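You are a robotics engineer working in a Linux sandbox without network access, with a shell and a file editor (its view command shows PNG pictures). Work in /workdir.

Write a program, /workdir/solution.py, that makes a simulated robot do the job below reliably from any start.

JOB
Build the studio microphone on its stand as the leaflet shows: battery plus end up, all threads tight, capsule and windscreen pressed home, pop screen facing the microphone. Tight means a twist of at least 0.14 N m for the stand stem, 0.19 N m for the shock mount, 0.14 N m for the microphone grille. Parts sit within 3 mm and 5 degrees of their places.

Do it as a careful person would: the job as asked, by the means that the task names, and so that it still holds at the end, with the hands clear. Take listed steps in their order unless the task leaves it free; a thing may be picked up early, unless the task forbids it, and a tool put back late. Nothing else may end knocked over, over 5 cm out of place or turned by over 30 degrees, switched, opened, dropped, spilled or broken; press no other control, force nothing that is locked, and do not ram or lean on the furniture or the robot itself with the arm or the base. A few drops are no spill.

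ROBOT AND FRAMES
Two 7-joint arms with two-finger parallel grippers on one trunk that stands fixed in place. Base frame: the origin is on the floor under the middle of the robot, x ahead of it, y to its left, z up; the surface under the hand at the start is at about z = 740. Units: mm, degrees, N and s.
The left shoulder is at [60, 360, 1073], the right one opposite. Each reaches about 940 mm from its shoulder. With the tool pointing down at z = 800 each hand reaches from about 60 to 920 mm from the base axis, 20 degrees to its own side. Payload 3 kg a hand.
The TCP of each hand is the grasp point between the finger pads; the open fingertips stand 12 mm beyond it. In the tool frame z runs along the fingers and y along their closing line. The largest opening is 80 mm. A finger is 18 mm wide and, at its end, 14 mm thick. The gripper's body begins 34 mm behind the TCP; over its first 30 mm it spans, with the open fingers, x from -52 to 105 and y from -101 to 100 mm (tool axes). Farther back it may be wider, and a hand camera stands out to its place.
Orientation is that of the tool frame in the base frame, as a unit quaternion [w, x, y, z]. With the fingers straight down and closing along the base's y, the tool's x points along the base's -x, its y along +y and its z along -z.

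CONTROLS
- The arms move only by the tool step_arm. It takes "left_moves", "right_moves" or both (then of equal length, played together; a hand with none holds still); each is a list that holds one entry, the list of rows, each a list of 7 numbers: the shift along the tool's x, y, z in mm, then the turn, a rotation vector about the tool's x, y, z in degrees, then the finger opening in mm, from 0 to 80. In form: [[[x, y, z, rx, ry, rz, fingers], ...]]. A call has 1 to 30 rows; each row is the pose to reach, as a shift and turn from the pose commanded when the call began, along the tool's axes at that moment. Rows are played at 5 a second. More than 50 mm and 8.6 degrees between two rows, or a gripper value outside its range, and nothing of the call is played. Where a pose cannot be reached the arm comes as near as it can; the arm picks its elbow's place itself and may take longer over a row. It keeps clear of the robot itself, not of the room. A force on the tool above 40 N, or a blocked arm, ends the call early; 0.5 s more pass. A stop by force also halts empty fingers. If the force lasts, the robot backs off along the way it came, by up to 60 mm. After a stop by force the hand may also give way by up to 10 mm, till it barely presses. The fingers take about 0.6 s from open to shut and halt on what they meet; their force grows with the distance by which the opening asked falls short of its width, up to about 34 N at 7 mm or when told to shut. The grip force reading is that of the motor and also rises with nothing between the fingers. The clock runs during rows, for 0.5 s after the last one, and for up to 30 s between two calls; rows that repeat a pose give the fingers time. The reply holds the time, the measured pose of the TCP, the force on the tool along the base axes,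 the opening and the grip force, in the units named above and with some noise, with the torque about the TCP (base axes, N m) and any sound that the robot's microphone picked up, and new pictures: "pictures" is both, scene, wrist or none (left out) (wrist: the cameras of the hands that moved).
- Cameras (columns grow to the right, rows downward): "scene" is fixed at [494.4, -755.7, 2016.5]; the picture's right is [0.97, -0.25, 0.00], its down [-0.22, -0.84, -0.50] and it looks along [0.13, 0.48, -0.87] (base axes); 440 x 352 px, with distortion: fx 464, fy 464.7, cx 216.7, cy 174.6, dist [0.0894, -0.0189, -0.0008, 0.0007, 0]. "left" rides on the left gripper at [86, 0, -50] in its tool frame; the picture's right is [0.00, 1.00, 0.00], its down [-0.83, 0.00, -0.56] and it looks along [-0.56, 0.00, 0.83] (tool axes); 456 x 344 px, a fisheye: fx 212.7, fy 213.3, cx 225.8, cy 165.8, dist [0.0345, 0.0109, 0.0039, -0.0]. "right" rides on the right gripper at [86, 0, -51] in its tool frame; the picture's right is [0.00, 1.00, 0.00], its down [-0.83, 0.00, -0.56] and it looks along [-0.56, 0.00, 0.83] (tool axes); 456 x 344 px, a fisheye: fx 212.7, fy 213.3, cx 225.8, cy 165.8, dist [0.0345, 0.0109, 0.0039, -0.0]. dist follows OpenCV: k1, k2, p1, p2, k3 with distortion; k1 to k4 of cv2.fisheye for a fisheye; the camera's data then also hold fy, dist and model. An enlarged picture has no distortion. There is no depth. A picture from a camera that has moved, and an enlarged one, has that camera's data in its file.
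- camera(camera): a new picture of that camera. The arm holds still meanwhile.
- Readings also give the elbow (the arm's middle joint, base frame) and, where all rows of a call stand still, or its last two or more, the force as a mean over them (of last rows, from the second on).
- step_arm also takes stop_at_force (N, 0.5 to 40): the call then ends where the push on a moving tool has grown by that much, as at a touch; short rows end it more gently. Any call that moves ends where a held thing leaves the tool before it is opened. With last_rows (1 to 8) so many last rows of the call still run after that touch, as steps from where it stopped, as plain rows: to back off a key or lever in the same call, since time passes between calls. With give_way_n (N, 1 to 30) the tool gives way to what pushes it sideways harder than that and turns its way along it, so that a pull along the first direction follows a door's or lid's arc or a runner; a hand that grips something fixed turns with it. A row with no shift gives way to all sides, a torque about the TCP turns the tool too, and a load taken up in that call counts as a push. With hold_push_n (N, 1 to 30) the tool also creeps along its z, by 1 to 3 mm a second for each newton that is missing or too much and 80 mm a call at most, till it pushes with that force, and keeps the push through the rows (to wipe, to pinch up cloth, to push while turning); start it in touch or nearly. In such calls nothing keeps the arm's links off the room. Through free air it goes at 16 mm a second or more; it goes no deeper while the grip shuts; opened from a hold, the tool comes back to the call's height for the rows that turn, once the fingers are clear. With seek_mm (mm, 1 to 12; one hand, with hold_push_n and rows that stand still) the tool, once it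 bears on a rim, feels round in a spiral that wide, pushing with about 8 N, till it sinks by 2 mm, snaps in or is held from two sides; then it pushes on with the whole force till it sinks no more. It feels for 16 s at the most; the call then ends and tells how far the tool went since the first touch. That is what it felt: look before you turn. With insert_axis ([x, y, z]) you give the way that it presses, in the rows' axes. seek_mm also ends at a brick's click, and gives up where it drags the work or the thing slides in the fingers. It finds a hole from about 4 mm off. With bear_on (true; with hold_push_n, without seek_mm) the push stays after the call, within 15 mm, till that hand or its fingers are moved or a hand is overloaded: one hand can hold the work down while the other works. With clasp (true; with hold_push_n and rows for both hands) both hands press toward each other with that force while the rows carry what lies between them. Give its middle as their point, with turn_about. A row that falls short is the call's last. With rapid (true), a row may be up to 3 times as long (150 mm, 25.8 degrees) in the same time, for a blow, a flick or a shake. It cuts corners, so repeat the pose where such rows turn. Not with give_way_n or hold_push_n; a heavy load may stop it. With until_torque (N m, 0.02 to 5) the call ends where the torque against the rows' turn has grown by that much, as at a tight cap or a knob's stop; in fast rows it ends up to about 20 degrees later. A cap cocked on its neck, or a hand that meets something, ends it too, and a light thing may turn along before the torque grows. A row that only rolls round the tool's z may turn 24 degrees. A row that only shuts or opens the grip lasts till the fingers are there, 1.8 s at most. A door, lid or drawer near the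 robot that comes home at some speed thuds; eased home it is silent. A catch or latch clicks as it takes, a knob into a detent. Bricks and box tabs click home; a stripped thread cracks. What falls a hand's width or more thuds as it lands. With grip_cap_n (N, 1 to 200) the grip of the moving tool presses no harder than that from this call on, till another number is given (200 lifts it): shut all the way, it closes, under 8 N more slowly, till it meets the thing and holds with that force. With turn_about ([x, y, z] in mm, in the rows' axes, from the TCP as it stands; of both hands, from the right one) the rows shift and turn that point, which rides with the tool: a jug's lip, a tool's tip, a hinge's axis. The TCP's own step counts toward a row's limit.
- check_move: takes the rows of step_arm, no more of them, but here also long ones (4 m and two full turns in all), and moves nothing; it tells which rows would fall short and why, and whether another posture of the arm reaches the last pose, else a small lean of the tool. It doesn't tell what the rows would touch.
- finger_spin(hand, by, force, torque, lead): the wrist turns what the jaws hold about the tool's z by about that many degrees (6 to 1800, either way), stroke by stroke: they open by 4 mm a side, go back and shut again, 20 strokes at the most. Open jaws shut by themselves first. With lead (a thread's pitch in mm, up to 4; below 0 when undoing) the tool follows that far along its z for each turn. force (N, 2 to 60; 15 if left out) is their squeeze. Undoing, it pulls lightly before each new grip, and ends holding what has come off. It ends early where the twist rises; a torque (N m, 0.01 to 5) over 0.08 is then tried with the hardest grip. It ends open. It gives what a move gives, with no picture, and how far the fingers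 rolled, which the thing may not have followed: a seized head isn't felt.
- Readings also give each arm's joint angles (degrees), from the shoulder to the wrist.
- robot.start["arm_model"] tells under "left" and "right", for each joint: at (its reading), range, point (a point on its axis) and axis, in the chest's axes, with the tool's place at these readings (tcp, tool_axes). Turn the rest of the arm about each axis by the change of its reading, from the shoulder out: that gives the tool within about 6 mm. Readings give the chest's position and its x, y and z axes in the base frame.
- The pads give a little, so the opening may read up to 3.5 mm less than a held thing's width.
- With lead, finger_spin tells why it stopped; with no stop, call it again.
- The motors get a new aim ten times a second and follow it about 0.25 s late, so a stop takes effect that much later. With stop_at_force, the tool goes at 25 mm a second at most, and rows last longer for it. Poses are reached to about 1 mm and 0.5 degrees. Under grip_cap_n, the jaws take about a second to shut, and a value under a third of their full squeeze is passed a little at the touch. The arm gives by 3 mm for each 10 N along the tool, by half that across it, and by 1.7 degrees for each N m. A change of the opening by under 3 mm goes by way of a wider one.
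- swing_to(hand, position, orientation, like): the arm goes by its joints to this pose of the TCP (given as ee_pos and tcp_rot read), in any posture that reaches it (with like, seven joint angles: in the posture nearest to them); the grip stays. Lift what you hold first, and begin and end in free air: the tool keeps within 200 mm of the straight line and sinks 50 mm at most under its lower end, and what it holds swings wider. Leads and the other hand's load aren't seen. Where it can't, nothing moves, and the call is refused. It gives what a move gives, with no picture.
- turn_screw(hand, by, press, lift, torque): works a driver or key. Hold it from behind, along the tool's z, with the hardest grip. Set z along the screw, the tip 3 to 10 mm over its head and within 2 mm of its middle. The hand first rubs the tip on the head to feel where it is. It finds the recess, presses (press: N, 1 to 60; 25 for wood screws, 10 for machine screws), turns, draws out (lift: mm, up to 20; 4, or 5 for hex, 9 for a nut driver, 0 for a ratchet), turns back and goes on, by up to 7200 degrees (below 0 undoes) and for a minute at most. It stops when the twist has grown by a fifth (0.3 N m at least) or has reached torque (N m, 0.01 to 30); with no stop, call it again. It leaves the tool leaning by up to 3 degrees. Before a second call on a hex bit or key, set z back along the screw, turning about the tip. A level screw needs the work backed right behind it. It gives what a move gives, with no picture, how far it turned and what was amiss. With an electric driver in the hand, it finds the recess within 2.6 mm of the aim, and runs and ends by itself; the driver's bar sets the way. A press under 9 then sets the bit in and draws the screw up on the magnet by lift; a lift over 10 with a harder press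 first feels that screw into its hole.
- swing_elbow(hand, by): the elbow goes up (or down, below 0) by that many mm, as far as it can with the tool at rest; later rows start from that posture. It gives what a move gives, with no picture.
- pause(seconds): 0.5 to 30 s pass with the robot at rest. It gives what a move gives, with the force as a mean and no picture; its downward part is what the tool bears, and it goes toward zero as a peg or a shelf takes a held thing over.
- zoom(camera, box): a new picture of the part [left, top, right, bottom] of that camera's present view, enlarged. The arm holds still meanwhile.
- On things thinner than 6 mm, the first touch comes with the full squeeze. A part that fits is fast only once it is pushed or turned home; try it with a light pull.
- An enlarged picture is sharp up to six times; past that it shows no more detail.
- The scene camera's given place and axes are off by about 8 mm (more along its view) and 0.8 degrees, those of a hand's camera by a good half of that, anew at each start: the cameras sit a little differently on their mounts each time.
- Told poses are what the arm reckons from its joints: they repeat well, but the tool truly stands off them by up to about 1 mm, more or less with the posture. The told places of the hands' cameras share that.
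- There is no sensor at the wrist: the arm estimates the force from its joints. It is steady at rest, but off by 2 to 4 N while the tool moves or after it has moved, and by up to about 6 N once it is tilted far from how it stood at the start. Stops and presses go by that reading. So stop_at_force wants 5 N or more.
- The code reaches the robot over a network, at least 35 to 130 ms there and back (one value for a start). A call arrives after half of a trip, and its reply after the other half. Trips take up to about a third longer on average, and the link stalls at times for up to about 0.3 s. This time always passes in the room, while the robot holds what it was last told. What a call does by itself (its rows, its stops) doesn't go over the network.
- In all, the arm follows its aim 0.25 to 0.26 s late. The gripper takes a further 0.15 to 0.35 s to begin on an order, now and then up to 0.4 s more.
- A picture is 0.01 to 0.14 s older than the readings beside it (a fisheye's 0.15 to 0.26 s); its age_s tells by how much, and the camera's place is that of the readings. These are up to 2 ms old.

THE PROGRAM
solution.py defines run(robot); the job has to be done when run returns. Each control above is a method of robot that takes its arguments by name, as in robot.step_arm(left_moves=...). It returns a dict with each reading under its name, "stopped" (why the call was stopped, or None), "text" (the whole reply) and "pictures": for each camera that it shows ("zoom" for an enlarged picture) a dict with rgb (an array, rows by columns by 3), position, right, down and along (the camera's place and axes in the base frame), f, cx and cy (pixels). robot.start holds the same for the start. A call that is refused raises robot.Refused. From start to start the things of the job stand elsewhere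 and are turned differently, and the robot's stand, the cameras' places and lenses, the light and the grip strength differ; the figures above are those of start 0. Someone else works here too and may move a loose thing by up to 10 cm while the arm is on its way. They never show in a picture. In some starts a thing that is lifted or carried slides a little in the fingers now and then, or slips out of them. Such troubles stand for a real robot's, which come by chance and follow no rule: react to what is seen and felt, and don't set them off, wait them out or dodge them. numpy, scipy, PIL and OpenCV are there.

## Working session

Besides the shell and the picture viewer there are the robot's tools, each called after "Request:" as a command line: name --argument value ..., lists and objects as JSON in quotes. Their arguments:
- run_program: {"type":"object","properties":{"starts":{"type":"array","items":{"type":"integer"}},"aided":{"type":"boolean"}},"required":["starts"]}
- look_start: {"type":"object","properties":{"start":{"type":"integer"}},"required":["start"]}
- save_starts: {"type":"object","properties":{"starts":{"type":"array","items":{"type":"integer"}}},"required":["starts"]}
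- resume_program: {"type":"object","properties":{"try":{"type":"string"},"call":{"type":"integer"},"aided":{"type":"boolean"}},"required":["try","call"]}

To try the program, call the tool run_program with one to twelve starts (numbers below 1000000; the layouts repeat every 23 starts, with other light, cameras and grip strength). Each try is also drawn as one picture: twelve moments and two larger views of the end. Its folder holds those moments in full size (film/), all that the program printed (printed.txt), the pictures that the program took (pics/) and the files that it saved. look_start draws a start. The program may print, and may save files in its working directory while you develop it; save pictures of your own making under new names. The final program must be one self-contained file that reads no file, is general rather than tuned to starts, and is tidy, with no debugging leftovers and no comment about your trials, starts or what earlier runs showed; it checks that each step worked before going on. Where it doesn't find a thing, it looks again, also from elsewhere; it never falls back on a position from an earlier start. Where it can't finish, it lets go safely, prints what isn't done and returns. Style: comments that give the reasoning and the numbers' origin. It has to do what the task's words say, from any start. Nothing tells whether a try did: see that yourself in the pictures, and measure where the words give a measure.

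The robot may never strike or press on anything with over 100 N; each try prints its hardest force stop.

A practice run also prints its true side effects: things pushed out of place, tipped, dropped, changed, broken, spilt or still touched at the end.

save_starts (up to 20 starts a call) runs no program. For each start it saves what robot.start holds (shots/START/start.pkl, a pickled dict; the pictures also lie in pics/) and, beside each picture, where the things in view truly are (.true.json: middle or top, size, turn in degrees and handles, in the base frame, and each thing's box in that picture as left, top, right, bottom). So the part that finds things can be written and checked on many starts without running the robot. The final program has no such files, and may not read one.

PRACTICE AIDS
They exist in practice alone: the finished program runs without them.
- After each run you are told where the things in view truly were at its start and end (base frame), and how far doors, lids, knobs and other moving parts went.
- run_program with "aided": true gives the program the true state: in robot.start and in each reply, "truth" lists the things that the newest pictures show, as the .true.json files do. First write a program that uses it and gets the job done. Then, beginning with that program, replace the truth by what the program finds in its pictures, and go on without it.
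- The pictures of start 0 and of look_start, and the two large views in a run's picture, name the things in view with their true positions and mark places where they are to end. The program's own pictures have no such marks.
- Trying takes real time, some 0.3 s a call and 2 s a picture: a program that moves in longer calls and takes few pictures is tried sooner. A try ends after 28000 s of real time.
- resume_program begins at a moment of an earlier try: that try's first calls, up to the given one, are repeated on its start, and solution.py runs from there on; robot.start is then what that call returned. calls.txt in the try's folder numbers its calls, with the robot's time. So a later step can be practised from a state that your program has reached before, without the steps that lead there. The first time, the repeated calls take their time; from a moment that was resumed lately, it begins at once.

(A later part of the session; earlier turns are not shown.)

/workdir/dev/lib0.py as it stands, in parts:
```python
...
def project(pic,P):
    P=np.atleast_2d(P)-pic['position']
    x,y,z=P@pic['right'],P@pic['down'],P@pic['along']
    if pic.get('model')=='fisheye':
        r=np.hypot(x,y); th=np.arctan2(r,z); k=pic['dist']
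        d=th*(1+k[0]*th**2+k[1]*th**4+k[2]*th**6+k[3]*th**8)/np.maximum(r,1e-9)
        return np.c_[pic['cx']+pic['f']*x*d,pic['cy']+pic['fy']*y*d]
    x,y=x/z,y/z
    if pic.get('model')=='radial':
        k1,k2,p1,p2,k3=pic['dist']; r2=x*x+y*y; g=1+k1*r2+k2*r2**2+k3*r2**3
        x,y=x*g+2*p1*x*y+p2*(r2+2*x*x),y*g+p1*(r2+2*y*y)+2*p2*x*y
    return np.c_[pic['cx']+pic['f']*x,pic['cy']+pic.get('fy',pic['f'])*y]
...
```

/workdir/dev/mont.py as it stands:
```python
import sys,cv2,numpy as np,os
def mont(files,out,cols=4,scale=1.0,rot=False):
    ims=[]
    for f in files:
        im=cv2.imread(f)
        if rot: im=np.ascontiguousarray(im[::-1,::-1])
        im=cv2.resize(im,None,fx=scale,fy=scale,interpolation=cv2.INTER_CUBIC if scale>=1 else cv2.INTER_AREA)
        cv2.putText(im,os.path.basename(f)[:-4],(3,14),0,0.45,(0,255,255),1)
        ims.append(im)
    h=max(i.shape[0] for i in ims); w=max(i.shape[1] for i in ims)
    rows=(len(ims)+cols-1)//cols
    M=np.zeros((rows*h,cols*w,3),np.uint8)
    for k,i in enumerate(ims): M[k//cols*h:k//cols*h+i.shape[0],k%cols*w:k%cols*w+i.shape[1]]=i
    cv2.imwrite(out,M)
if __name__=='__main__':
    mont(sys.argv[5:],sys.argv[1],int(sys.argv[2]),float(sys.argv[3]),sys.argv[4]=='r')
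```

Request:
run_program --starts '[17]' --aided true

```text
start 17: the program ran to its end; ended at 46 s after 49 calls; force stops 0; side effects: none; picture: runs/007_start17/film.png
truly, at the start (base frame, mm): microphone body middle [796.0, -354.0, 797.0], turned -132.0 degrees; name cube middle [687.0, 368.0, 755.0], turned 139.0 degrees; green battery middle [814.0, -189.0, 774.0], turned -147.0 degrees; orange channel ring middle [615.0, 32.0, 744.0], turned 151.0 degrees; square post middle [842.0, -208.0, 819.0], turned -74.0 degrees; pop screen middle [829.0, -272.0, 824.0], turned -74.0 degrees; stand stem middle [655.0, 161.0, 765.0], turned -46.0 degrees; shock mount middle [770.0, 189.0, 765.0], turned -9.0 degrees; microphone capsule middle [574.0, -120.0, 756.0], turned 80.0 degrees; microphone grille middle [668.0, 271.0, 765.0], turned 95.0 degrees; red windscreen middle [887.0, -31.0, 767.0], turned 12.0 degrees; microphone stand base middle [740.0, 25.0, 760.0], turned -90.0 degrees; microphone parts stand middle [804.0, -213.0, 764.0], turned -74.0 degrees; clear tube middle [780.0, -475.0, 815.0], turned -90.0 degrees; brass collar middle [680.0, -515.0, 749.0], turned -90.0 degrees
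truly, at the end (base frame, mm): microphone body middle [796.0, -354.0, 797.0], turned -132.0 degrees; name cube middle [687.0, 368.0, 755.0], turned 139.0 degrees; green battery middle [814.0, -189.0, 774.0], turned -147.0 degrees; orange channel ring middle [615.0, 32.0, 744.0], turned 151.0 degrees; square post middle [842.0, -208.0, 819.0], turned -74.0 degrees; pop screen middle [829.0, -272.0, 824.0], turned -74.0 degrees; stand stem middle [655.0, 161.0, 765.0], turned -46.0 degrees; shock mount middle [770.0, 189.0, 765.0], turned -9.0 degrees; microphone capsule middle [574.0, -120.0, 756.0], turned 80.0 degrees; microphone grille middle [668.0, 271.0, 765.0], turned 95.0 degrees; red windscreen middle [887.0, -31.0, 767.0], turned 12.0 degrees; microphone stand base middle [740.0, 25.0, 760.0], turned -90.0 degrees; microphone parts stand middle [804.0, -213.0, 764.0], turned -74.0 degrees; microphone leaflet middle [1058.0, 213.0, 873.0], turned -89.0 degrees; clear tube middle [780.0, -475.0, 815.0], turned -90.0 degrees
 left t 5.2 p [560.1, 130.3, 1090.1] F [3.5, -0.3, 2.8] T [0.32, 0.0, -0.13] w 80.1 gf 0.1 J [17.8, -2.7, -7.0, 128.0, 65.6, 63.2, -116.1] stop None
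 right t 6.6 p [560.0, -119.5, 1000.2] F [0.3, -2.1, -0.8] T [0.12, 0.19, 0.13] w 30.0 gf 0.2 J [13.6, 5.9, 12.3, 122.4, -1.6, 51.9, 26.9] stop None
 right t 10.3 p [560.0, -120.3, 999.6] F [-1.7, -0.7, 0.6] T [0.06, -0.02, -0.21] w 30.0 gf 0.1 J [9.3, 6.0, 16.6, 122.5, -2.0, 51.8, -63.3] stop None
 right t 16.7 p [560.1, -120.7, 1000.1] F [0.5, 0.0, -0.5] T [-0.17, 0.29, -0.01] w 30.0 gf 0.1 J [-51.7, 50.1, 90.4, 118.5, -53.8, 72.5, -208.5] stop None
 left t 24.9 p [720.2, 20.3, 900.3] F [0.2, 1.2, 0.6] T [-0.1, -0.14, 0.03] w 80.1 gf 0.0 J [24.0, 45.5, 4.5, 75.8, -3.9, 58.8, 29.4] stop None
 left t 29.6 p [720.6, 19.9, 900.6] F [0.0, 0.4, 0.8] T [-0.1, -0.09, -0.04] w 80.1 gf 0.0 J [14.4, 47.3, 18.2, 75.0, -15.3, 60.2, -45.5] stop None
 left t 34.0 p [719.8, 19.2, 900.1] F [0.8, 0.0, -0.3] T [0.02, -0.07, -0.07] w 80.1 gf 0.0 J [5.8, 50.2, 31.1, 74.8, -26.5, 62.0, -120.0] stop None
 left t 39.7 p [719.3, 20.0, 899.6] F [0.1, 1.6, 1.3] T [-0.18, -0.11, -0.01] w 80.1 gf 0.1 J [-15.1, 89.0, 93.4, 70.9, -90.2, 93.7, -208.9] stop None
 left t 41.5 p [719.7, 19.5, 900.3] F [-0.2, 1.1, 0.9] T [-0.2, -0.11, -0.08] w 80.1 gf 0.0 J [-15.0, 88.0, 92.2, 70.6, -88.8, 92.9, -209.0] stop None
 left t 43.4 p [719.8, 19.5, 900.4] F [-0.2, 1.0, 0.8] T [-0.16, -0.18, -0.05] w 80.1 gf 0.1 J [-15.0, 87.9, 92.2, 70.6, -88.9, 92.9, -209.0] stop None
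 left t 45.3 p [719.8, 19.5, 900.4] F [-0.3, 1.1, 0.9] T [-0.12, -0.18, -0.09] w 80.1 gf 0.1 J [-15.0, 87.9, 92.2, 70.6, -88.9, 92.9, -209.0] stop None
```

```bash
cd /workdir; ls runs/007_start17; python3 dev/mont.py tmp/a.png 3 1.3 r $(ls runs/007_start17/pics/*zoom.png | sed -n '1p;3p;5p') $(ls runs/007_start17/pics/*zoom.png | sed -n '2p;4p;6p')
```

```text
base.pkl
calls.txt
film
film.png
grip.pkl
pics
printed.txt
solution.py
```

View /workdir/tmp/a.png

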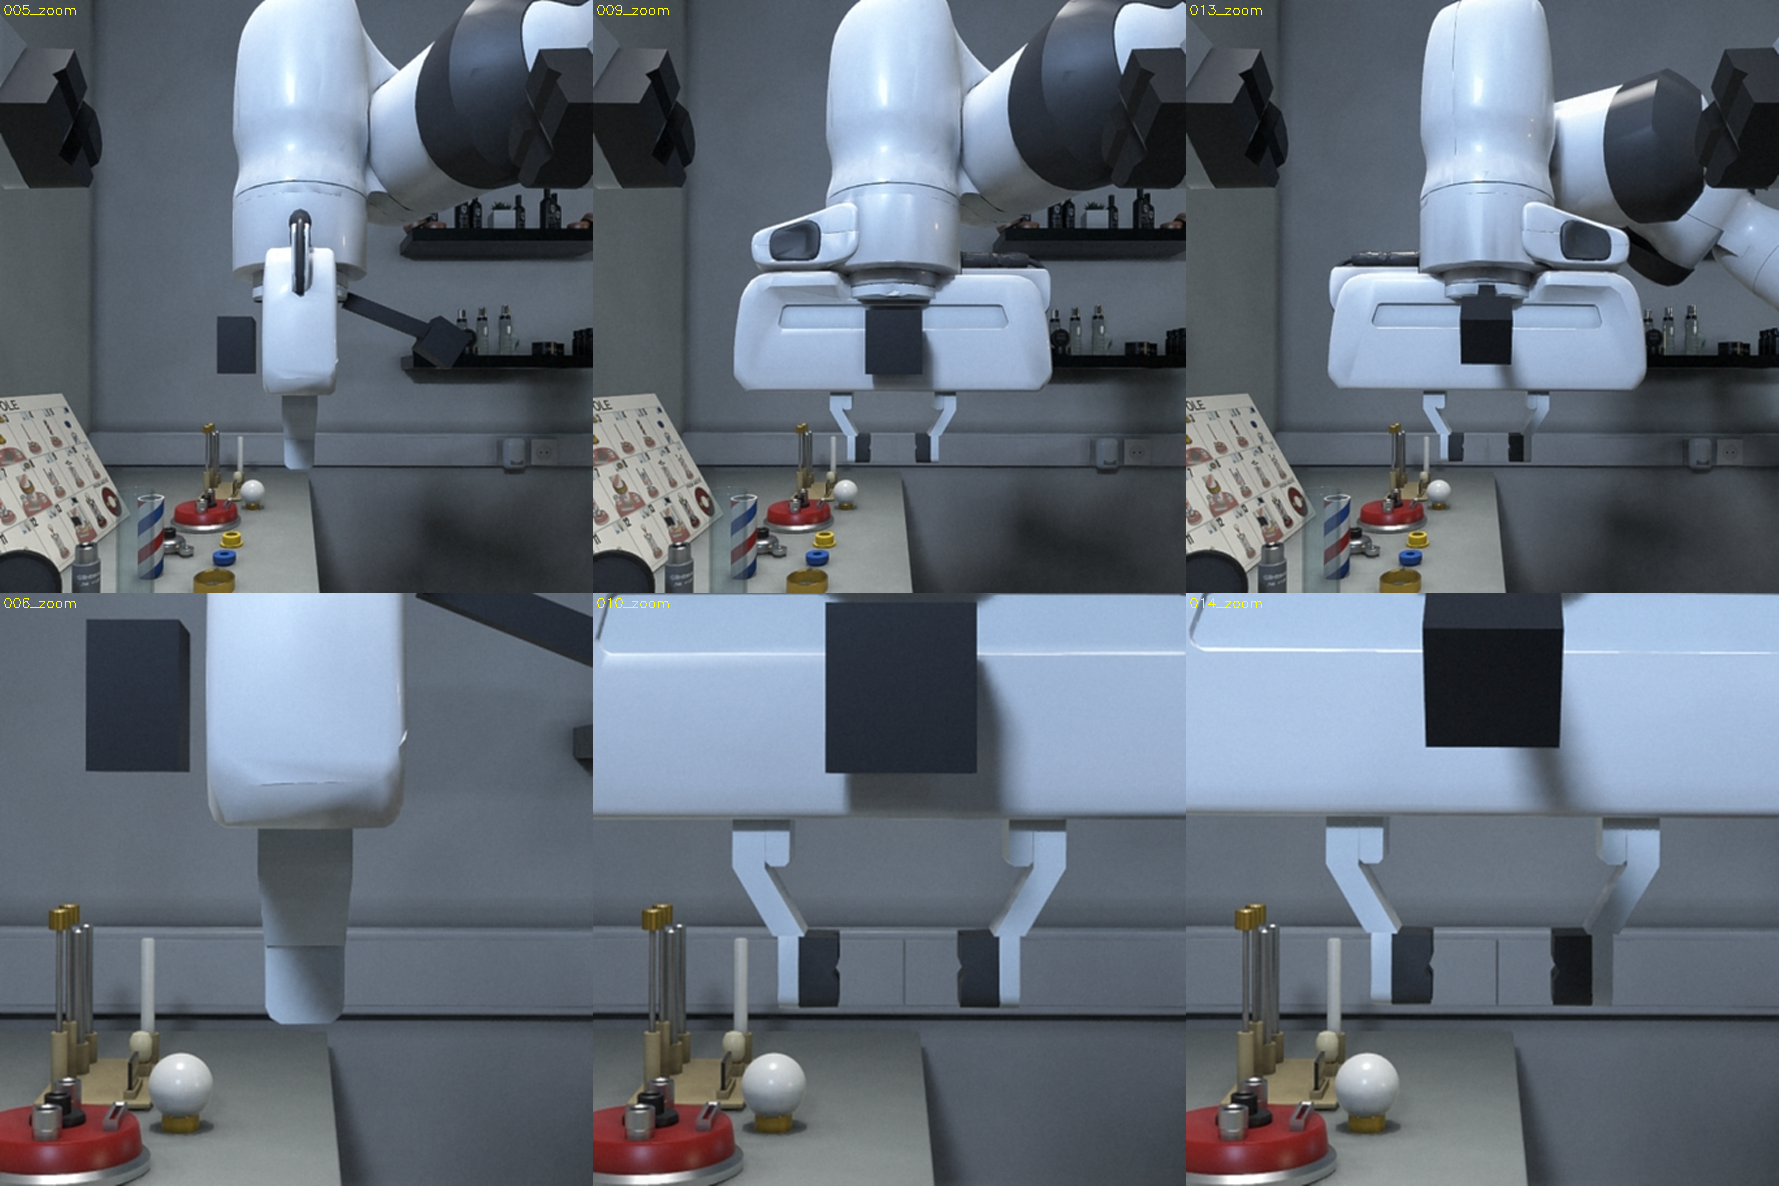

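```bash
cd /workdir
python3 dev/mont.py tmp/a.png 3 1.3 n $(ls runs/007_start17/pics/*zoom.png | sed -n '7,12p')
```

```text
(no output)
```

View /workdir/tmp/a.png

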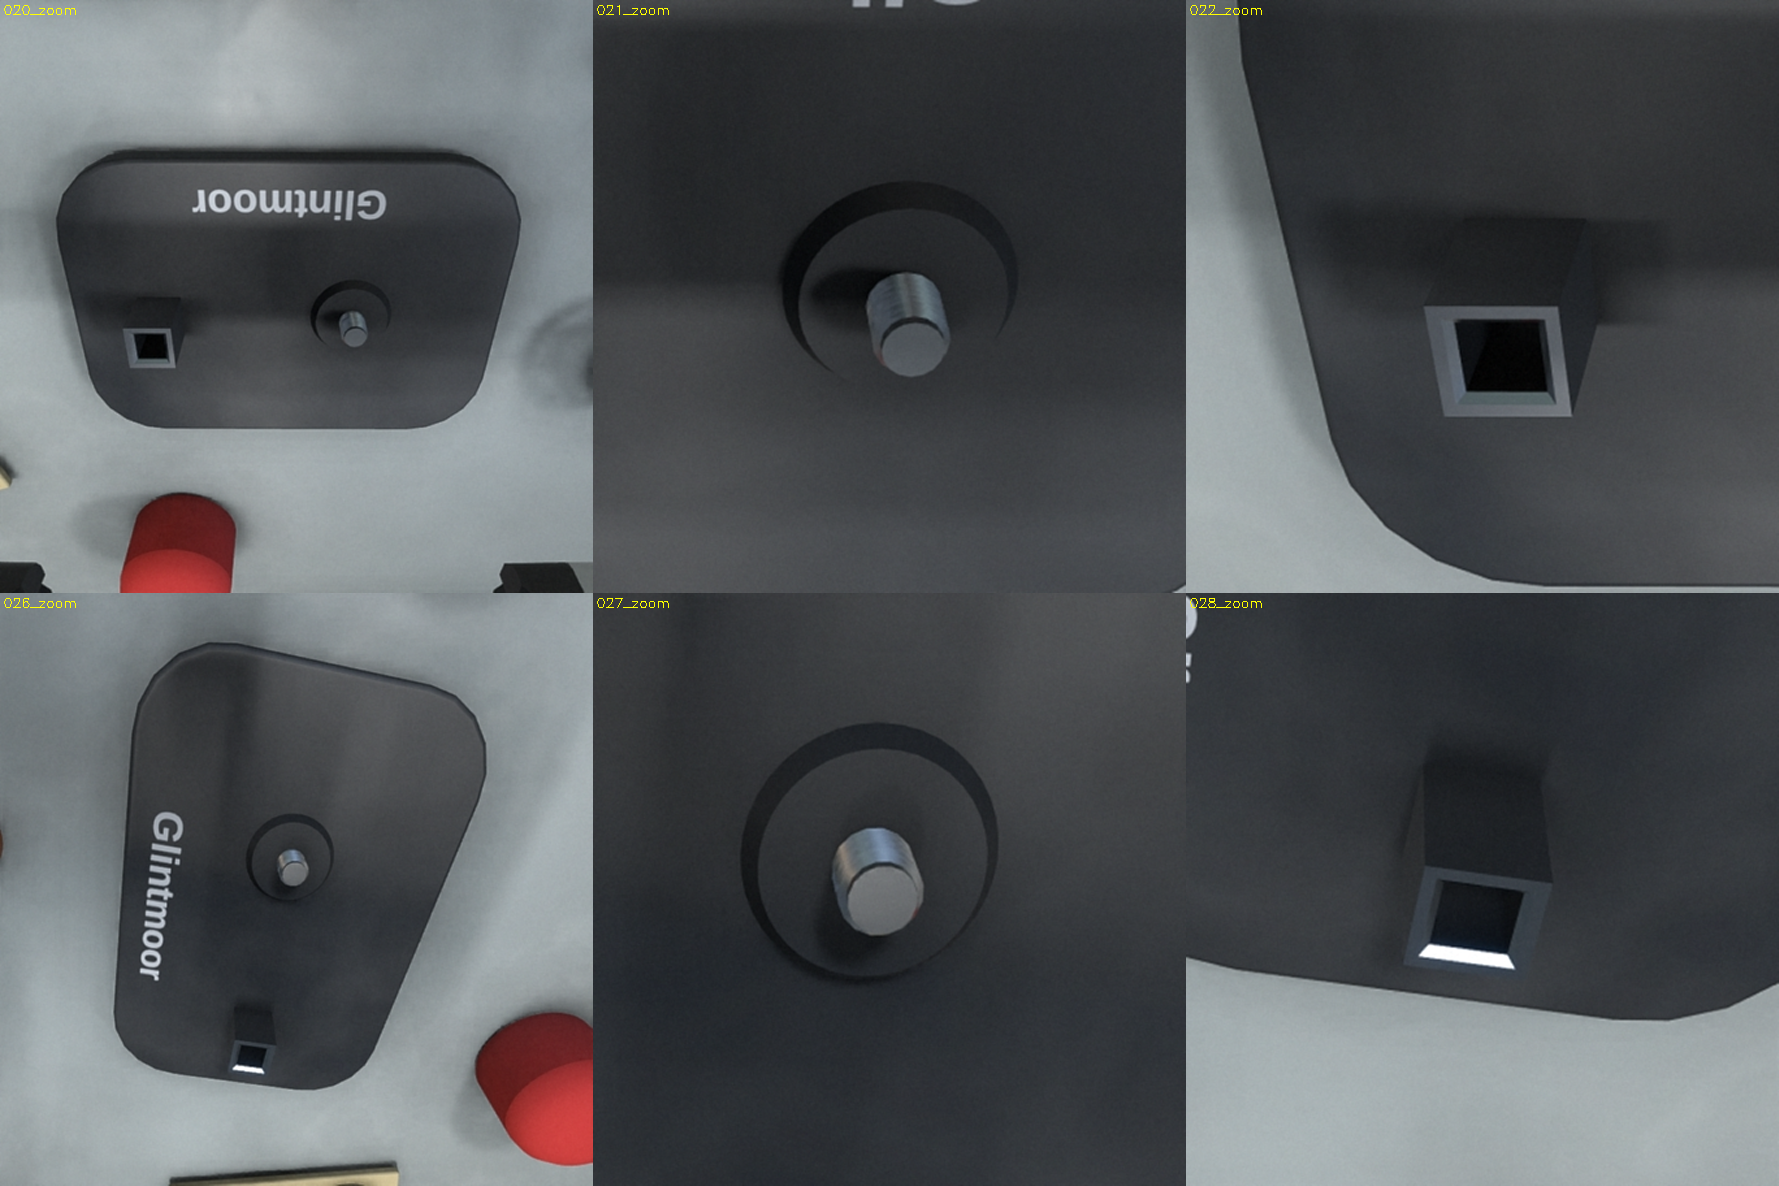

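```bash
cd /workdir; cat > dev/lib1.py <<'E'
import numpy as np, cv2, pickle
from scipy.spatial.transform import Rotation
def rot(v): return Rotation.from_rotvec(np.asarray(v,float),degrees=True).as_matrix()
DOWN=np.diag([-1.,1.,-1.])
def attitude(yaw,tilt): return rot([0,0,yaw])@rot([0,-tilt,0])@DOWN
class Hand:
    def __init__(s,robot,side):
        s.robot=robot; s.side=side; s.sign=1 if side=='left' else -1; s.yaw=0.; s.take(robot.start); s.grip=s.w
        s.sh=np.array([60,360*s.sign,1073.])
    def take(s,r):
        s.r=r; s.p=np.array(r[s.side+'_ee_pos'],float); q=r[s.side+'_tcp_rot']; s.R=Rotation.from_quat([*q[1:],q[0]]).as_matrix()
        s.f=np.array(r[s.side+'_force']); s.w=r[s.side+'_width']
        yaw=np.degrees(np.arctan2(-s.R[0,1],s.R[1,1])); s.yaw+=(yaw-s.yaw+180)%360-180
        z=rot([0,0,-s.yaw])@s.R[:,2]; s.tilt=np.degrees(np.arctan2(z[0],-z[2]))
    def go(s,p=None,yaw=None,tilt=None,grip=None,step=40,turn=8,hold=0,**kw):
        goal=np.array([*(s.p if p is None else p),s.yaw if yaw is None else yaw,s.tilt if tilt is None else tilt],float)
        if grip is not None: s.grip=grip
        while True:
            now=np.array([*s.p,s.yaw,s.tilt]); d=goal-now
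            n=int(max(1,np.ceil(np.linalg.norm(d[:3])/step),np.ceil(np.linalg.norm(d[3:])/turn)))
            rows=[]
            for k in (list(range(1,n+1))+[n]*hold)[:30]:
                q=now+d*k/n
                rows.append([float(v) for v in (*(s.R.T@(q[:3]-s.p)),*Rotation.from_matrix(s.R.T@attitude(*q[3:])).as_rotvec(degrees=True),s.grip)])
            s.yaw=q[3]
            r=s.robot.step_arm(**{s.side+'_moves':[rows]},**kw); s.take(r)
            if n<=30 or r['stopped']: return r
    def show(s,tag=''):
        r=s.r
        extra=[l for l in r['text'].split('\n') if not l.startswith(('clock','left_','right_','chest')) and 'joints allow' not in l]
        print(tag,s.side[0],'t',r['clock'],'p',r[s.side+'_ee_pos'],'yt %.1f %.1f'%(s.yaw,s.tilt),'F',r[s.side+'_force'],'Tz',r[s.side+'_torque'][2],'w',s.w,'gf',r[s.side+'_grasp_force'],'J',[round(j) for j in r[s.side+'_joint angles']],r['stopped'] or '',*extra)
    def zoom(s,P,radius):
        eye=s.p+s.R@[86,0,-50]; ax=np.array([[0,1,0],[-.8265,0,-.563],[-.563,0,.8265]])@s.R.T
        v=ax@(np.array(P,float)-eye); th=np.arctan2(np.hypot(*v[:2]),v[2]); uv=np.array([225.8,165.8])+212.7*th*(1+.0345*th*th)*v[:2]/np.hypot(*v[:2])
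        h=max(38,212.7*np.arctan(radius/np.linalg.norm(v)))
        box=[max(0,uv[0]-h),max(0,uv[1]-h),min(456,uv[0]+h),min(344,uv[1]+h)]
        return s.robot.zoom(camera=s.side,box=[float(b) for b in box])['pictures']['zoom']
    def az(s,P): return np.degrees(np.arctan2(P[1]-s.sh[1],P[0]-s.sh[0]))
    def look(s,P,yaw,pitch,dist,zmin=0):
        """camera at dist from P, seeing it pitch degrees below level"""
        d=rot([0,0,yaw])@np.array([np.cos(np.radians(pitch)),0,-np.sin(np.radians(pitch))])
        tilt=np.clip(56-pitch-5,0,40)
        p=np.array(P)-dist*d-attitude(yaw,tilt)@[86,0,-50]; p[2]=max(p[2],zmin)
        return s.go(p,yaw,tilt,hold=3)
E
cat dev/lib1.py > solution.py; cat >> solution.py <<'E'
def run(robot):
    H={s:Hand(robot,s) for s in('left','right')}; log=[]
    T={t['name']:t for t in robot.start['truth']}
    B=np.array([740,75,755.])
    for side,names in (('left',['name cube','microphone grille','stand stem','shock mount','orange channel ring','red windscreen']),('right',['microphone body','green battery','microphone capsule','square post','pop screen','microphone parts stand'])):
        h=H[side]; home=h.p.copy()
        for dx,dy,yaw,tilt in ((-40,0,0,0),(-40,0,-80,0),(-40,0,-160,0),(-40,-30,60,0),(-110,0,0,25),(-50,-70,-20,10)):
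            h.go(B+[dx,dy*h.sign if side=='left' else -70+dy*.5,170],yaw*h.sign,tilt,hold=3); h.show()
            log.append(('base',side,h.zoom(B,105),h.p,h.R))
            log.append(('stud',side,h.zoom(B+[0,25,10],20),h.p,h.R))
            log.append(('socket',side,h.zoom(B+[0,-55,15],20),h.p,h.R))
        for n in names:
            c=np.array(T[n]['centre']); rad=np.linalg.norm(T[n]['size'][1:])/2*1.15
            for dy,pitch in ((0,65),(50,28),(-50,40)):
                h.go([h.p[0],h.p[1],max(h.p[2],930 if side=='right' else 850)])
                h.look(c,h.az(c)*.5+dy,pitch,max(200,rad*3),zmin=950 if side=='right' else 830); h.show(n)
                log.append((n,side,h.zoom(c,rad),h.p,h.R))
        h.go([h.p[0],h.p[1],960]); h.go([450,380*h.sign,1050],0,0)
    pickle.dump(log,open('dims.pkl','wb'))
E
```

```text
(no output)
```

Request:
run_program --starts '[7]' --aided true

```text
start 7: the program ran to its end; ended at 200 s after 160 calls; force stops 0; side effects: none; picture: runs/008_start7/film.png
truly, at the start (base frame, mm): microphone body middle [711.0, -72.0, 797.0], turned -142.0 degrees; name cube middle [749.0, 411.0, 755.0], turned 29.0 degrees; green battery middle [582.0, -15.0, 765.0], turned 17.0 degrees; orange channel ring middle [565.0, 379.0, 744.0], turned 20.0 degrees; square post middle [744.0, -215.0, 819.0], turned -83.0 degrees; pop screen middle [722.0, -276.0, 824.0], turned -83.0 degrees; stand stem middle [569.0, 144.0, 765.0], turned -116.0 degrees; shock mount middle [593.0, 79.0, 765.0], turned -177.0 degrees; microphone capsule middle [875.0, -3.0, 756.0], turned 52.0 degrees; microphone grille middle [725.0, 269.0, 765.0], turned -131.0 degrees; red windscreen middle [596.0, 264.0, 767.0], turned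 -70.0 degrees; microphone parts stand middle [706.0, -214.0, 764.0], turned -83.0 degrees; clear tube middle [780.0, -425.0, 815.0], turned -90.0 degrees; brass collar middle [680.0, -465.0, 749.0], turned -90.0 degrees; microphone stand base middle [740.0, 75.0, 760.0], turned -90.0 degrees; striped drum middle [785.0, -515.0, 799.0], turned -90.0 degrees
truly, at the end (base frame, mm): microphone body middle [711.0, -72.0, 797.0], turned -142.0 degrees; name cube middle [749.0, 411.0, 755.0], turned 29.0 degrees; green battery middle [582.0, -15.0, 765.0], turned 17.0 degrees; orange channel ring middle [565.0, 379.0, 744.0], turned 20.0 degrees; square post middle [744.0, -215.0, 819.0], turned -83.0 degrees; pop screen middle [722.0, -276.0, 824.0], turned -83.0 degrees; stand stem middle [569.0, 144.0, 765.0], turned -116.0 degrees; shock mount middle [593.0, 79.0, 765.0], turned -177.0 degrees; microphone capsule middle [875.0, -3.0, 756.0], turned 52.0 degrees; microphone grille middle [725.0, 269.0, 765.0], turned -131.0 degrees; red windscreen middle [596.0, 264.0, 767.0], turned -70.0 degrees; brass collar middle [680.0, -465.0, 749.0], turned -90.0 degrees; clear tube middle [780.0, -425.0, 815.0], turned -90.0 degrees; top bush middle [680.0, -565.0, 748.0], turned -90.0 degrees; microphone parts stand middle [706.0, -214.0, 764.0], turned -83.0 degrees; striped drum middle [785.0, -515.0, 799.0], turned -90.0 degrees
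 J [-16, 23, 35, 118, 8, 27, -54] 
microphone body r t 136.4 p [660.9, -33.1, 949.8] yt -38.0 11.0 F [-0.6, -2.0, -0.4] Tz 0.04 w 80.0 gf 0.0 J [33, 29, -3, 98, -12, 50, 76] 
green battery r t 140.1 p [583.6, -14.5, 950.3] yt 16.8 0.1 F [-1.3, -0.8, -0.1] Tz 0.07 w 80.0 gf 0.0 J [23, 21, 11, 108, -5, 51, 20] 
green battery r t 143.7 p [551.6, -86.5, 950.3] yt 66.6 22.9 F [-0.6, -0.6, -0.7] Tz 0.09 w 80.0 gf 0.1 J [1, 8, 28, 135, 28, 23, -64] 
green battery r t 148.6 p [531.9, 17.5, 949.4] yt -33.0 11.4 F [-1.6, -0.8, -0.9] Tz 0.1 w 80.0 gf 0.0 J [37, 17, 4, 116, -17, 45, 86] 
microphone capsule r t 151.8 p [787.3, 0.1, 948.9] yt -0.0 2.7 F [0.1, -0.7, -0.4] Tz 0.17 w 80.0 gf 0.0 J [24, 67, 8, 31, -9, 80, 28]  right hand out of reach, approached as far as the arm can: row 7 (row 7: the arm is stretched; short by 13.0 mm and 2.0 degrees)
microphone capsule r t 155.9 p [838.4, -71.6, 950.5] yt 61.5 23.3 F [-1.6, 0.1, -0.7] Tz 0.01 w 80.0 gf 0.0 J [4, 55, 24, 61, -4, 50, -45] 
microphone capsule r t 159.6 p [831.0, -3.0, 950.3] yt -4.1 15.1 F [1.5, -0.8, -1.6] Tz 0.21 w 80.0 gf 0.0 J [27, 71, -2, 27, -6, 69, 32]  right hand out of reach, approached as far as the arm can: row 9 (row 9: the arm is stretched; short by 4.0 mm and 3.0 degrees)
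square post r t 163.4 p [726.8, -216.5, 988.6] yt 5.8 -0.1 F [0.7, -0.4, -1.4] Tz 0.15 w 80.0 gf 0.1 J [12, 28, 0, 92, 0, 60, 6] 
square post r t 167.0 p [680.1, -310.0, 949.7] yt 56.0 23.3 F [-0.1, -1.7, 1.8] Tz -0.07 w 80.0 gf 0.1 J [-14, 17, 17, 120, 26, 32, -76] 
square post r t 171.9 p [678.2, -151.4, 949.6] yt -44.2 11.2 F [0.5, -1.1, 0.2] Tz 0.16 w 80.0 gf 0.1 J [33, 24, -14, 107, -7, 46, 69] 
pop screen r t 175.5 p [711.4, -277.1, 980.4] yt 3.8 0.4 F [-1.6, -1.2, -1.3] Tz 0.09 w 80.0 gf 0.1 J [12, 24, -5, 100, 3, 56, 2] 
pop screen r t 179.2 p [660.7, -359.0, 951.3] yt 53.6 22.9 F [-1.3, -2.6, -2.0] Tz 0.08 w 80.0 gf 0.1 J [-11, 14, 9, 124, 31, 34, -81] 
pop screen r t 184.0 p [665.0, -217.1, 948.9] yt -46.2 11.2 F [-0.9, -1.3, -2.4] Tz 0.11 w 80.0 gf 0.0 J [33, 19, -19, 114, -6, 42, 66] 
microphone parts stand r t 187.9 p [687.8, -216.3, 949.9] yt 6.2 -0.3 F [-0.1, -0.8, -1.0] Tz 0.22 w 80.0 gf 0.0 J [18, 24, -6, 104, 3, 53, 5] 
microphone parts stand r t 191.5 p [639.4, -313.2, 950.4] yt 56.2 23.4 F [-0.6, -1.0, 0.1] Tz 0.23 w 80.0 gf 0.0 J [-6, 11, 8, 128, 34, 32, -82] 
microphone parts stand r t 196.4 p [636.0, -147.9, 950.3] yt -43.5 10.8 F [-1.7, 0.0, 0.8] Tz 0.21 w 80.0 gf 0.1 J [34, 18, -13, 116, -9, 43, 72]
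```

```bash
cd /workdir; cat > dev/vis1.py <<'E'
import numpy as np, cv2
from scipy.spatial.transform import Rotation
def rot(v): return Rotation.from_rotvec(np.asarray(v,float),degrees=True).as_matrix()
def unit(v): return v/np.maximum(np.linalg.norm(v,axis=-1,keepdims=True),1e-9)
class Lathe:
    def __init__(s,outline,at=(0,0,0),axes=np.eye(3),quiet=()):
        s.o=np.array(outline,float); s.at=np.array(at,float); s.axes=axes; s.quiet=quiet; s.outline_only=False
    def edges(s,eye):
        e=(eye-s.at)@s.axes; P=[];T=[]
        a=np.linspace(0,2*np.pi,48,endpoint=False)+np.arctan2(e[1],e[0]); c=np.c_[np.cos(a),np.sin(a),0*a]
        for i,(r,z) in enumerate(s.o):
            if r>0 and i not in s.quiet: P.append(c*r+[0,0,z]); T.append(np.c_[-c[:,1],c[:,0],0*a])
        for (r0,z0),(r1,z1),n in zip(s.o[:-1],s.o[1:],s.n):
            if n:
                k=np.clip((r0+(r1-r0)/(z1-z0)*(e[2]-z0))/np.hypot(*e[:2]),-1,1)
                for b in a[0]+np.arccos(k)*np.array([-1,1]):
                    u=np.array([np.cos(b),np.sin(b),0]); p0=u*r0+[0,0,z0]; p1=u*r1+[0,0,z1]
                    t=(np.arange(n)+.5)[:,None]/n
                    P.append(p0+t*(p1-p0)+(0 if abs(k)<1 else np.nan)); T.append(np.tile(unit(p1-p0),(n,1)))
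        return np.vstack(P)@s.axes.T+s.at,np.vstack(T)@s.axes.T
    def counts(s): return [int((z1-z0)/1.2) if z1>z0 else 0 for (_,z0),(_,z1) in zip(s.o[:-1],s.o[1:])]
    def distance(s,P):
        if len(s.o)<3: return np.full(P.shape[:-1],1e3)
        q=(P-s.at)@s.axes; r=np.hypot(q[...,0],q[...,1]); z=q[...,2]
        d=np.full(r.shape,1e9); inside=np.zeros(r.shape,bool)
        for (r0,z0),(r1,z1) in zip(s.o,np.roll(s.o,-1,0)):
            if r0==r1==0 or (r0==r1 and z0==z1): continue
            t=np.clip(((r-r0)*(r1-r0)+(z-z0)*(z1-z0))/((r1-r0)**2+(z1-z0)**2),0,1)
            d=np.minimum(d,np.hypot(r-r0-t*(r1-r0),z-z0-t*(z1-z0)))
            if z0!=z1: inside^=((z0>z)!=(z1>z))&(r<r0+(z-z0)*(r1-r0)/(z1-z0))
        return np.where(inside,-d,d)
class Block:
    def __init__(s,hx,hy,z0,z1,at=(0,0),corner=0,outline_only=False):
        s.h=np.array([hx,hy,(z1-z0)/2]); s.at=np.array([*at,(z0+z1)/2]); s.corner=corner; s.outline_only=outline_only
    def counts(s): return [int(np.clip(2*h/1.0,0,30)) if not(s.corner and i==2) else 0 for i,h in enumerate(s.h)]
    def edges(s,eye):
        P=[];T=[]
        for i,n in enumerate(s.n):
            j,k=(i+1)%3,(i+2)%3
            for u,v in {(u,v) for u in((-1,1) if s.h[j] else (1,)) for v in((-1,1) if s.h[k] else (1,))}:
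                p=np.zeros((n,3)); p[:,i]=np.linspace(-.92,.92,n)*(s.h[i]-s.corner); p[:,j]=u*s.h[j]; p[:,k]=v*s.h[k]
                P.append(p); T.append(np.tile(np.eye(3)[i],(n,1)))
        return np.vstack(P)+s.at,np.vstack(T)
    def distance(s,P):
        q=np.abs(P-s.at)-s.h; c=s.corner
        xy=q[...,:2]+c; d=np.linalg.norm(np.maximum(xy,0),axis=-1)+np.minimum(xy.max(-1),0)-c
        return np.where((d>0)&(q[...,2]>0),np.hypot(d,q[...,2]),np.maximum(d,q[...,2]))
STEPS=np.array([.6,1,1.6,2.5,4,6,9,12,16,20,25,30,36,43,50,60,70,85,100])
def model_edges(pieces,eye,ns=None):
    for i,p in enumerate(pieces): p.n=p.counts() if ns is None else ns[i]
    E=[p.edges(eye) for p in pieces]
    return np.vstack([e[0] for e in E]),np.vstack([e[1] for e in E]),np.concatenate([np.full(len(e[0]),p.outline_only) for e,p in zip(E,pieces)])
def visible(pieces,eye,P,oo):
    d=unit(eye-P); Q=P[:,None]+d[:,None]*STEPS[:,None]
    ok=np.isfinite(P).all(1)
    for p in pieces:
        ok&=~(p.distance(Q)<-.03).any(1)
        if p.outline_only: ok&=~(oo&(p.distance(2*P[:,None]-Q)<-.03).any(1))
    return ok
class View:
    def __init__(s,pic,fix=np.zeros(6)):
        s.pic=pic; s.img=cv2.GaussianBlur(pic['rgb'].astype(np.float32),(0,0),.7); s.set(fix)
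    def set(s,fix):
        p=s.pic; A=np.array([p['right'],p['down'],p['along']]).T
        s.eye=p['position']+A@fix[:3]; s.A=A@rot(fix[3:])
    def px(s,P):
        q=(P-s.eye)@s.A; return q[...,:2]/q[...,2:]*s.pic['f']+[s.pic['cx'],s.pic['cy']]
    def match(s,P,T,reach):
        u=s.px(P); t=unit(s.px(P+.1*T)-u); n=np.c_[-t[:,1],t[:,0]]
        k=np.arange(-reach-1,reach+1.1,.5)
        prof=0
        for o in(-1.5,0,1.5):
            m=np.nan_to_num(u[:,None]+n[:,None]*k[:,None]+o*t[:,None]).astype(np.float32)
            prof=prof+cv2.remap(s.img,m[...,0],m[...,1],cv2.INTER_CUBIC,borderMode=cv2.BORDER_REPLICATE)/3
        g=np.linalg.norm(prof[:,2:]-prof[:,:-2],axis=2); k=k[1:-1]
        peak=(g[:,1:-1]>=g[:,2:])&(g[:,1:-1]>g[:,:-2])
        sc=np.where(peak,g[:,1:-1]*np.exp(-.5*(k[1:-1]/(.7*reach))**2),0); i=sc.argmax(1)+1; a=np.arange(len(P))
        l,c,r=g[a,i-1],g[a,i],g[a,i+1]; off=k[i]+.25*(l-r)/np.minimum(l-2*c+r,-1e-6)
        h,w=s.img.shape[:2]; ok=(sc.max(1)>0)&(u>3).all(1)&(u<[w-4,h-4]).all(1)
        return u+n*off[:,None],n,np.where(ok,c**2/(c**2+64),0)
E
cat > dev/dims.py <<'E'
import sys,pickle; sys.path.insert(0,'dev')
from vis1 import *
log=pickle.load(open('runs/008_start7/dims.pkl','rb'))
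def coarse(V,pieces,pos,R,rng=8):
    P,T,oo=model_edges(pieces,(V.eye-pos)@R); ok=visible(pieces,(V.eye-pos)@R,P,oo); P=P[ok]@R.T+pos; T=T[ok]@R.T
    u=V.px(P); t=unit(V.px(P+.1*T)-u); ppm=V.pic['f']/((pos-V.eye)@V.A[:,2])
    gx=cv2.Sobel(V.img,-1,1,0)/8; gy=cv2.Sobel(V.img,-1,0,1)/8
    tot=(gx*gx+gy*gy).sum(2)+9; A=cv2.GaussianBlur((gx*gx-gy*gy).sum(2)/tot,(0,0),2); B=cv2.GaussianBlur(2*(gx*gy).sum(2)/tot,(0,0),2)
    d=np.arange(-rng*ppm,rng*ppm,2); D=np.stack(np.meshgrid(d,d),-1).reshape(-1,2)
    m=(u[None]+D[:,None]).astype(np.float32)
    sc=(cv2.remap(A,m[...,0],m[...,1],1)*(t[:,1]**2-t[:,0]**2)+cv2.remap(B,m[...,0],m[...,1],1)*(-2*t[:,0]*t[:,1])).sum(1)
    return D[sc.argmax()]
def overlay(V,pieces,pos,R,scale=2,shift=0):
    P,T,oo=model_edges(pieces,(V.eye-pos)@R); ok=visible(pieces,(V.eye-pos)@R,P,oo)
    im=cv2.resize((255*(V.pic['rgb'][...,::-1]/255.)**.7).astype(np.uint8),None,fx=scale,fy=scale,interpolation=cv2.INTER_CUBIC)
    for u in V.px(P[ok]@R.T+pos)+shift: cv2.circle(im,tuple(int(x) for x in np.round(((u+.5)*scale-.5)*8)),8,(0,255,0),-1,cv2.LINE_AA,3)
    return im
def bundle(views,build,D,free,pos,yaw,fix,freefix,sched=(0,6,4,3,2,2),viewsig=.3,possig=(3,3,.01,1,.01,.01),dimsig=1.):
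    """views: (side,View)"""
    D=dict(D); D0=dict(D); pos=np.array(pos,float); nv=len(views); sides=['left','right']
    x=np.zeros(len(free)+6+12+3*nv); 
    sig=np.r_[[dimsig]*len(free),possig,([4,4,4,.5,.5,.5] if freefix else [1e-3]*6)*2,[viewsig]*(3*nv)]
    def state(x):
        d=dict(D0); 
        for k,v in zip(free,x): d[k]+=v
        q=x[len(free):]; 
        return d,pos+q[:3],rot([q[4],q[5],0])@rot([0,0,yaw+q[3]]),{s:fix[s]+q[6+6*i:12+6*i] for i,s in enumerate(sides)},q[18:].reshape(-1,3)
    def setv(f,o):
        for (s,V),oo in zip(views,o): V.set(f[s]); V.eye=V.eye+oo
    for reach in sched:
        d,p,R,f,o=state(x); setv(f,o); pieces=build(d); M=[]
        for s,V in views:
            e=(V.eye-p)@R; P,T,oo=model_edges(pieces,e); ok=visible(pieces,e,P,oo)
            sh=coarse(V,pieces,p,R) if reach==0 else np.zeros(2)
            V.pic=dict(V.pic); V.pic['cx']+=sh[0]; V.pic['cy']+=sh[1]
            m,n,w=V.match(P[ok]@R.T+p,T[ok]@R.T,reach or 8); M.append((e,ok,m,n,w))
            V.pic['cx']-=sh[0]; V.pic['cy']-=sh[1]
        ns=[q.n for q in pieces]
        def res(x):
            d,p,R,f,o=state(x); setv(f,o); pc=build(d); out=[]
            for (s,V),(e,ok,m,n,w) in zip(views,M):
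                P=model_edges(pc,e,ns)[0][ok]; out.append(((V.px(P@R.T+p)-m)*n).sum(1))
            return np.nan_to_num(np.concatenate(out))
        w0=np.concatenate([m[4] for m in M]); r=res(x)
        J=np.array([(res(x+.01*np.eye(len(x))[i])-r)/.01 for i in range(len(x))]).T
        dx=np.zeros(len(x))
        for c in ([30,10,5,3,3] if reach==0 else [reach/2]*2+[max(.6,reach/4)]*3):
            w=w0/(1+((r+J@dx)/c)**2)**2/4
            dx=-np.linalg.solve(J.T@(J*w[:,None])+np.diag(1/sig**2),J.T@(w*r)+x/sig**2)
        x=x+dx; r=res(x)
    sd=np.sqrt(np.diag(np.linalg.inv(J.T@(J*w[:,None])+np.diag(1/sig**2))))
    d,p,R,f,o=state(x); setv(f,o)
    print('  med|r| %.2f inl %.2f'%(np.median(abs(r[w0>.5])),np.mean(abs(r[w0>.5])<1)),' '.join('%s=%.2f(%.2f)'%(k,d[k],s) for k,s in zip(free,sd)),'pos',p.round(2),'yaw %.2f'%(yaw+x[len(free)+3]))
    return d,p,R,f,o
def sheet(ims,cols,out):
    while len(ims)%cols: ims.append(0*ims[0])
    cv2.imwrite(out,np.vstack([np.hstack(ims[i:i+cols]) for i in range(0,len(ims),cols)]))
def base(d):
    sy=(0,d['sy']); ky=(0,d['ky'])
    return [Block(d['hx'],d['hy'],d['z0'],d['z1'],corner=32,outline_only=True),
      Lathe([(0,10),(d['br0'],d['bz0']),(d['br1'],d['bz1']),(d['sr'],d['bz1']),(d['sr'],d['sz0']),(d['tr'],d['sz1']),(0,d['sz1'])],at=(*sy,0),quiet=(4,)),
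      Block(d['k'],d['k'],d['bz0'],d['kz'],at=ky),Block(d['ki'],d['ki'],d['kz'],d['kz'],at=ky)]
if __name__=='__main__':
    D=dict(sy=25,ky=-55,hx=60,hy=85,z0=2,z1=15,br0=15,bz0=16,br1=13,bz1=20,sr=4.7,sz0=30,tr=4.2,sz1=32,k=8.3,kz=40,ki=6.5)
    views=[(s,View(p)) for n,s,p,_,_ in log if n in('base','stud','socket')]
    fix={'left':np.zeros(6),'right':np.zeros(6)}
    free=[k for k in D if k not in('kz','sz0','hy')]
    d,p,R,f,o=bundle(views,base,D,free,[740,75,740],0,fix,True,sched=(0,8,6,4,3,2,2))
    print({k:v.round(2) for k,v in f.items()}); print(o.round(1)[::3].T)
    pickle.dump((d,f),open('tmp/cal7.pkl','wb'))
    sheet([overlay(views[i][1],base(d),p,R,1.3) for i in (0,1,2,12,13,14)],3,'tmp/a.png')
E
time python3 dev/dims.py
```

```text
  med|r| 0.23 inl 0.92 sy=24.91(0.06) ky=-49.76(0.06) hx=60.16(0.06) z0=0.83(0.31) z1=13.68(0.14) br0=15.95(0.03) bz0=15.87(0.08) br1=13.98(0.03) bz1=19.92(0.10) sr=4.86(0.03) tr=3.98(0.02) sz1=31.73(0.08) k=8.37(0.01) ki=6.50(0.02) pos [740.32  74.8  740.  ] yaw 0.57
{'left': array([-6.7 , -0.69, -3.71,  0.48,  0.23, -0.15]), 'right': array([-3.26, -0.1 , -0.84,  0.18,  0.4 , -0.75])}
[[ 0.1 -0.1  0.1  0.5 -0.   0.6 -0.2 -0.3 -0.4 -0.  -0.2 -0.1]
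 [ 0.3  0.5  0.5  0.4  0.1  0.4 -0.3 -0.2 -0.6 -0.5 -0.3 -0.1]
 [-0.  -0.  -0.1  0.3 -0.1  0.2  0.   0.1  0.1  0.3 -0.1  0.1]]
real	0m25.602s
user	0m26.501s
sys	0m0.328s
```

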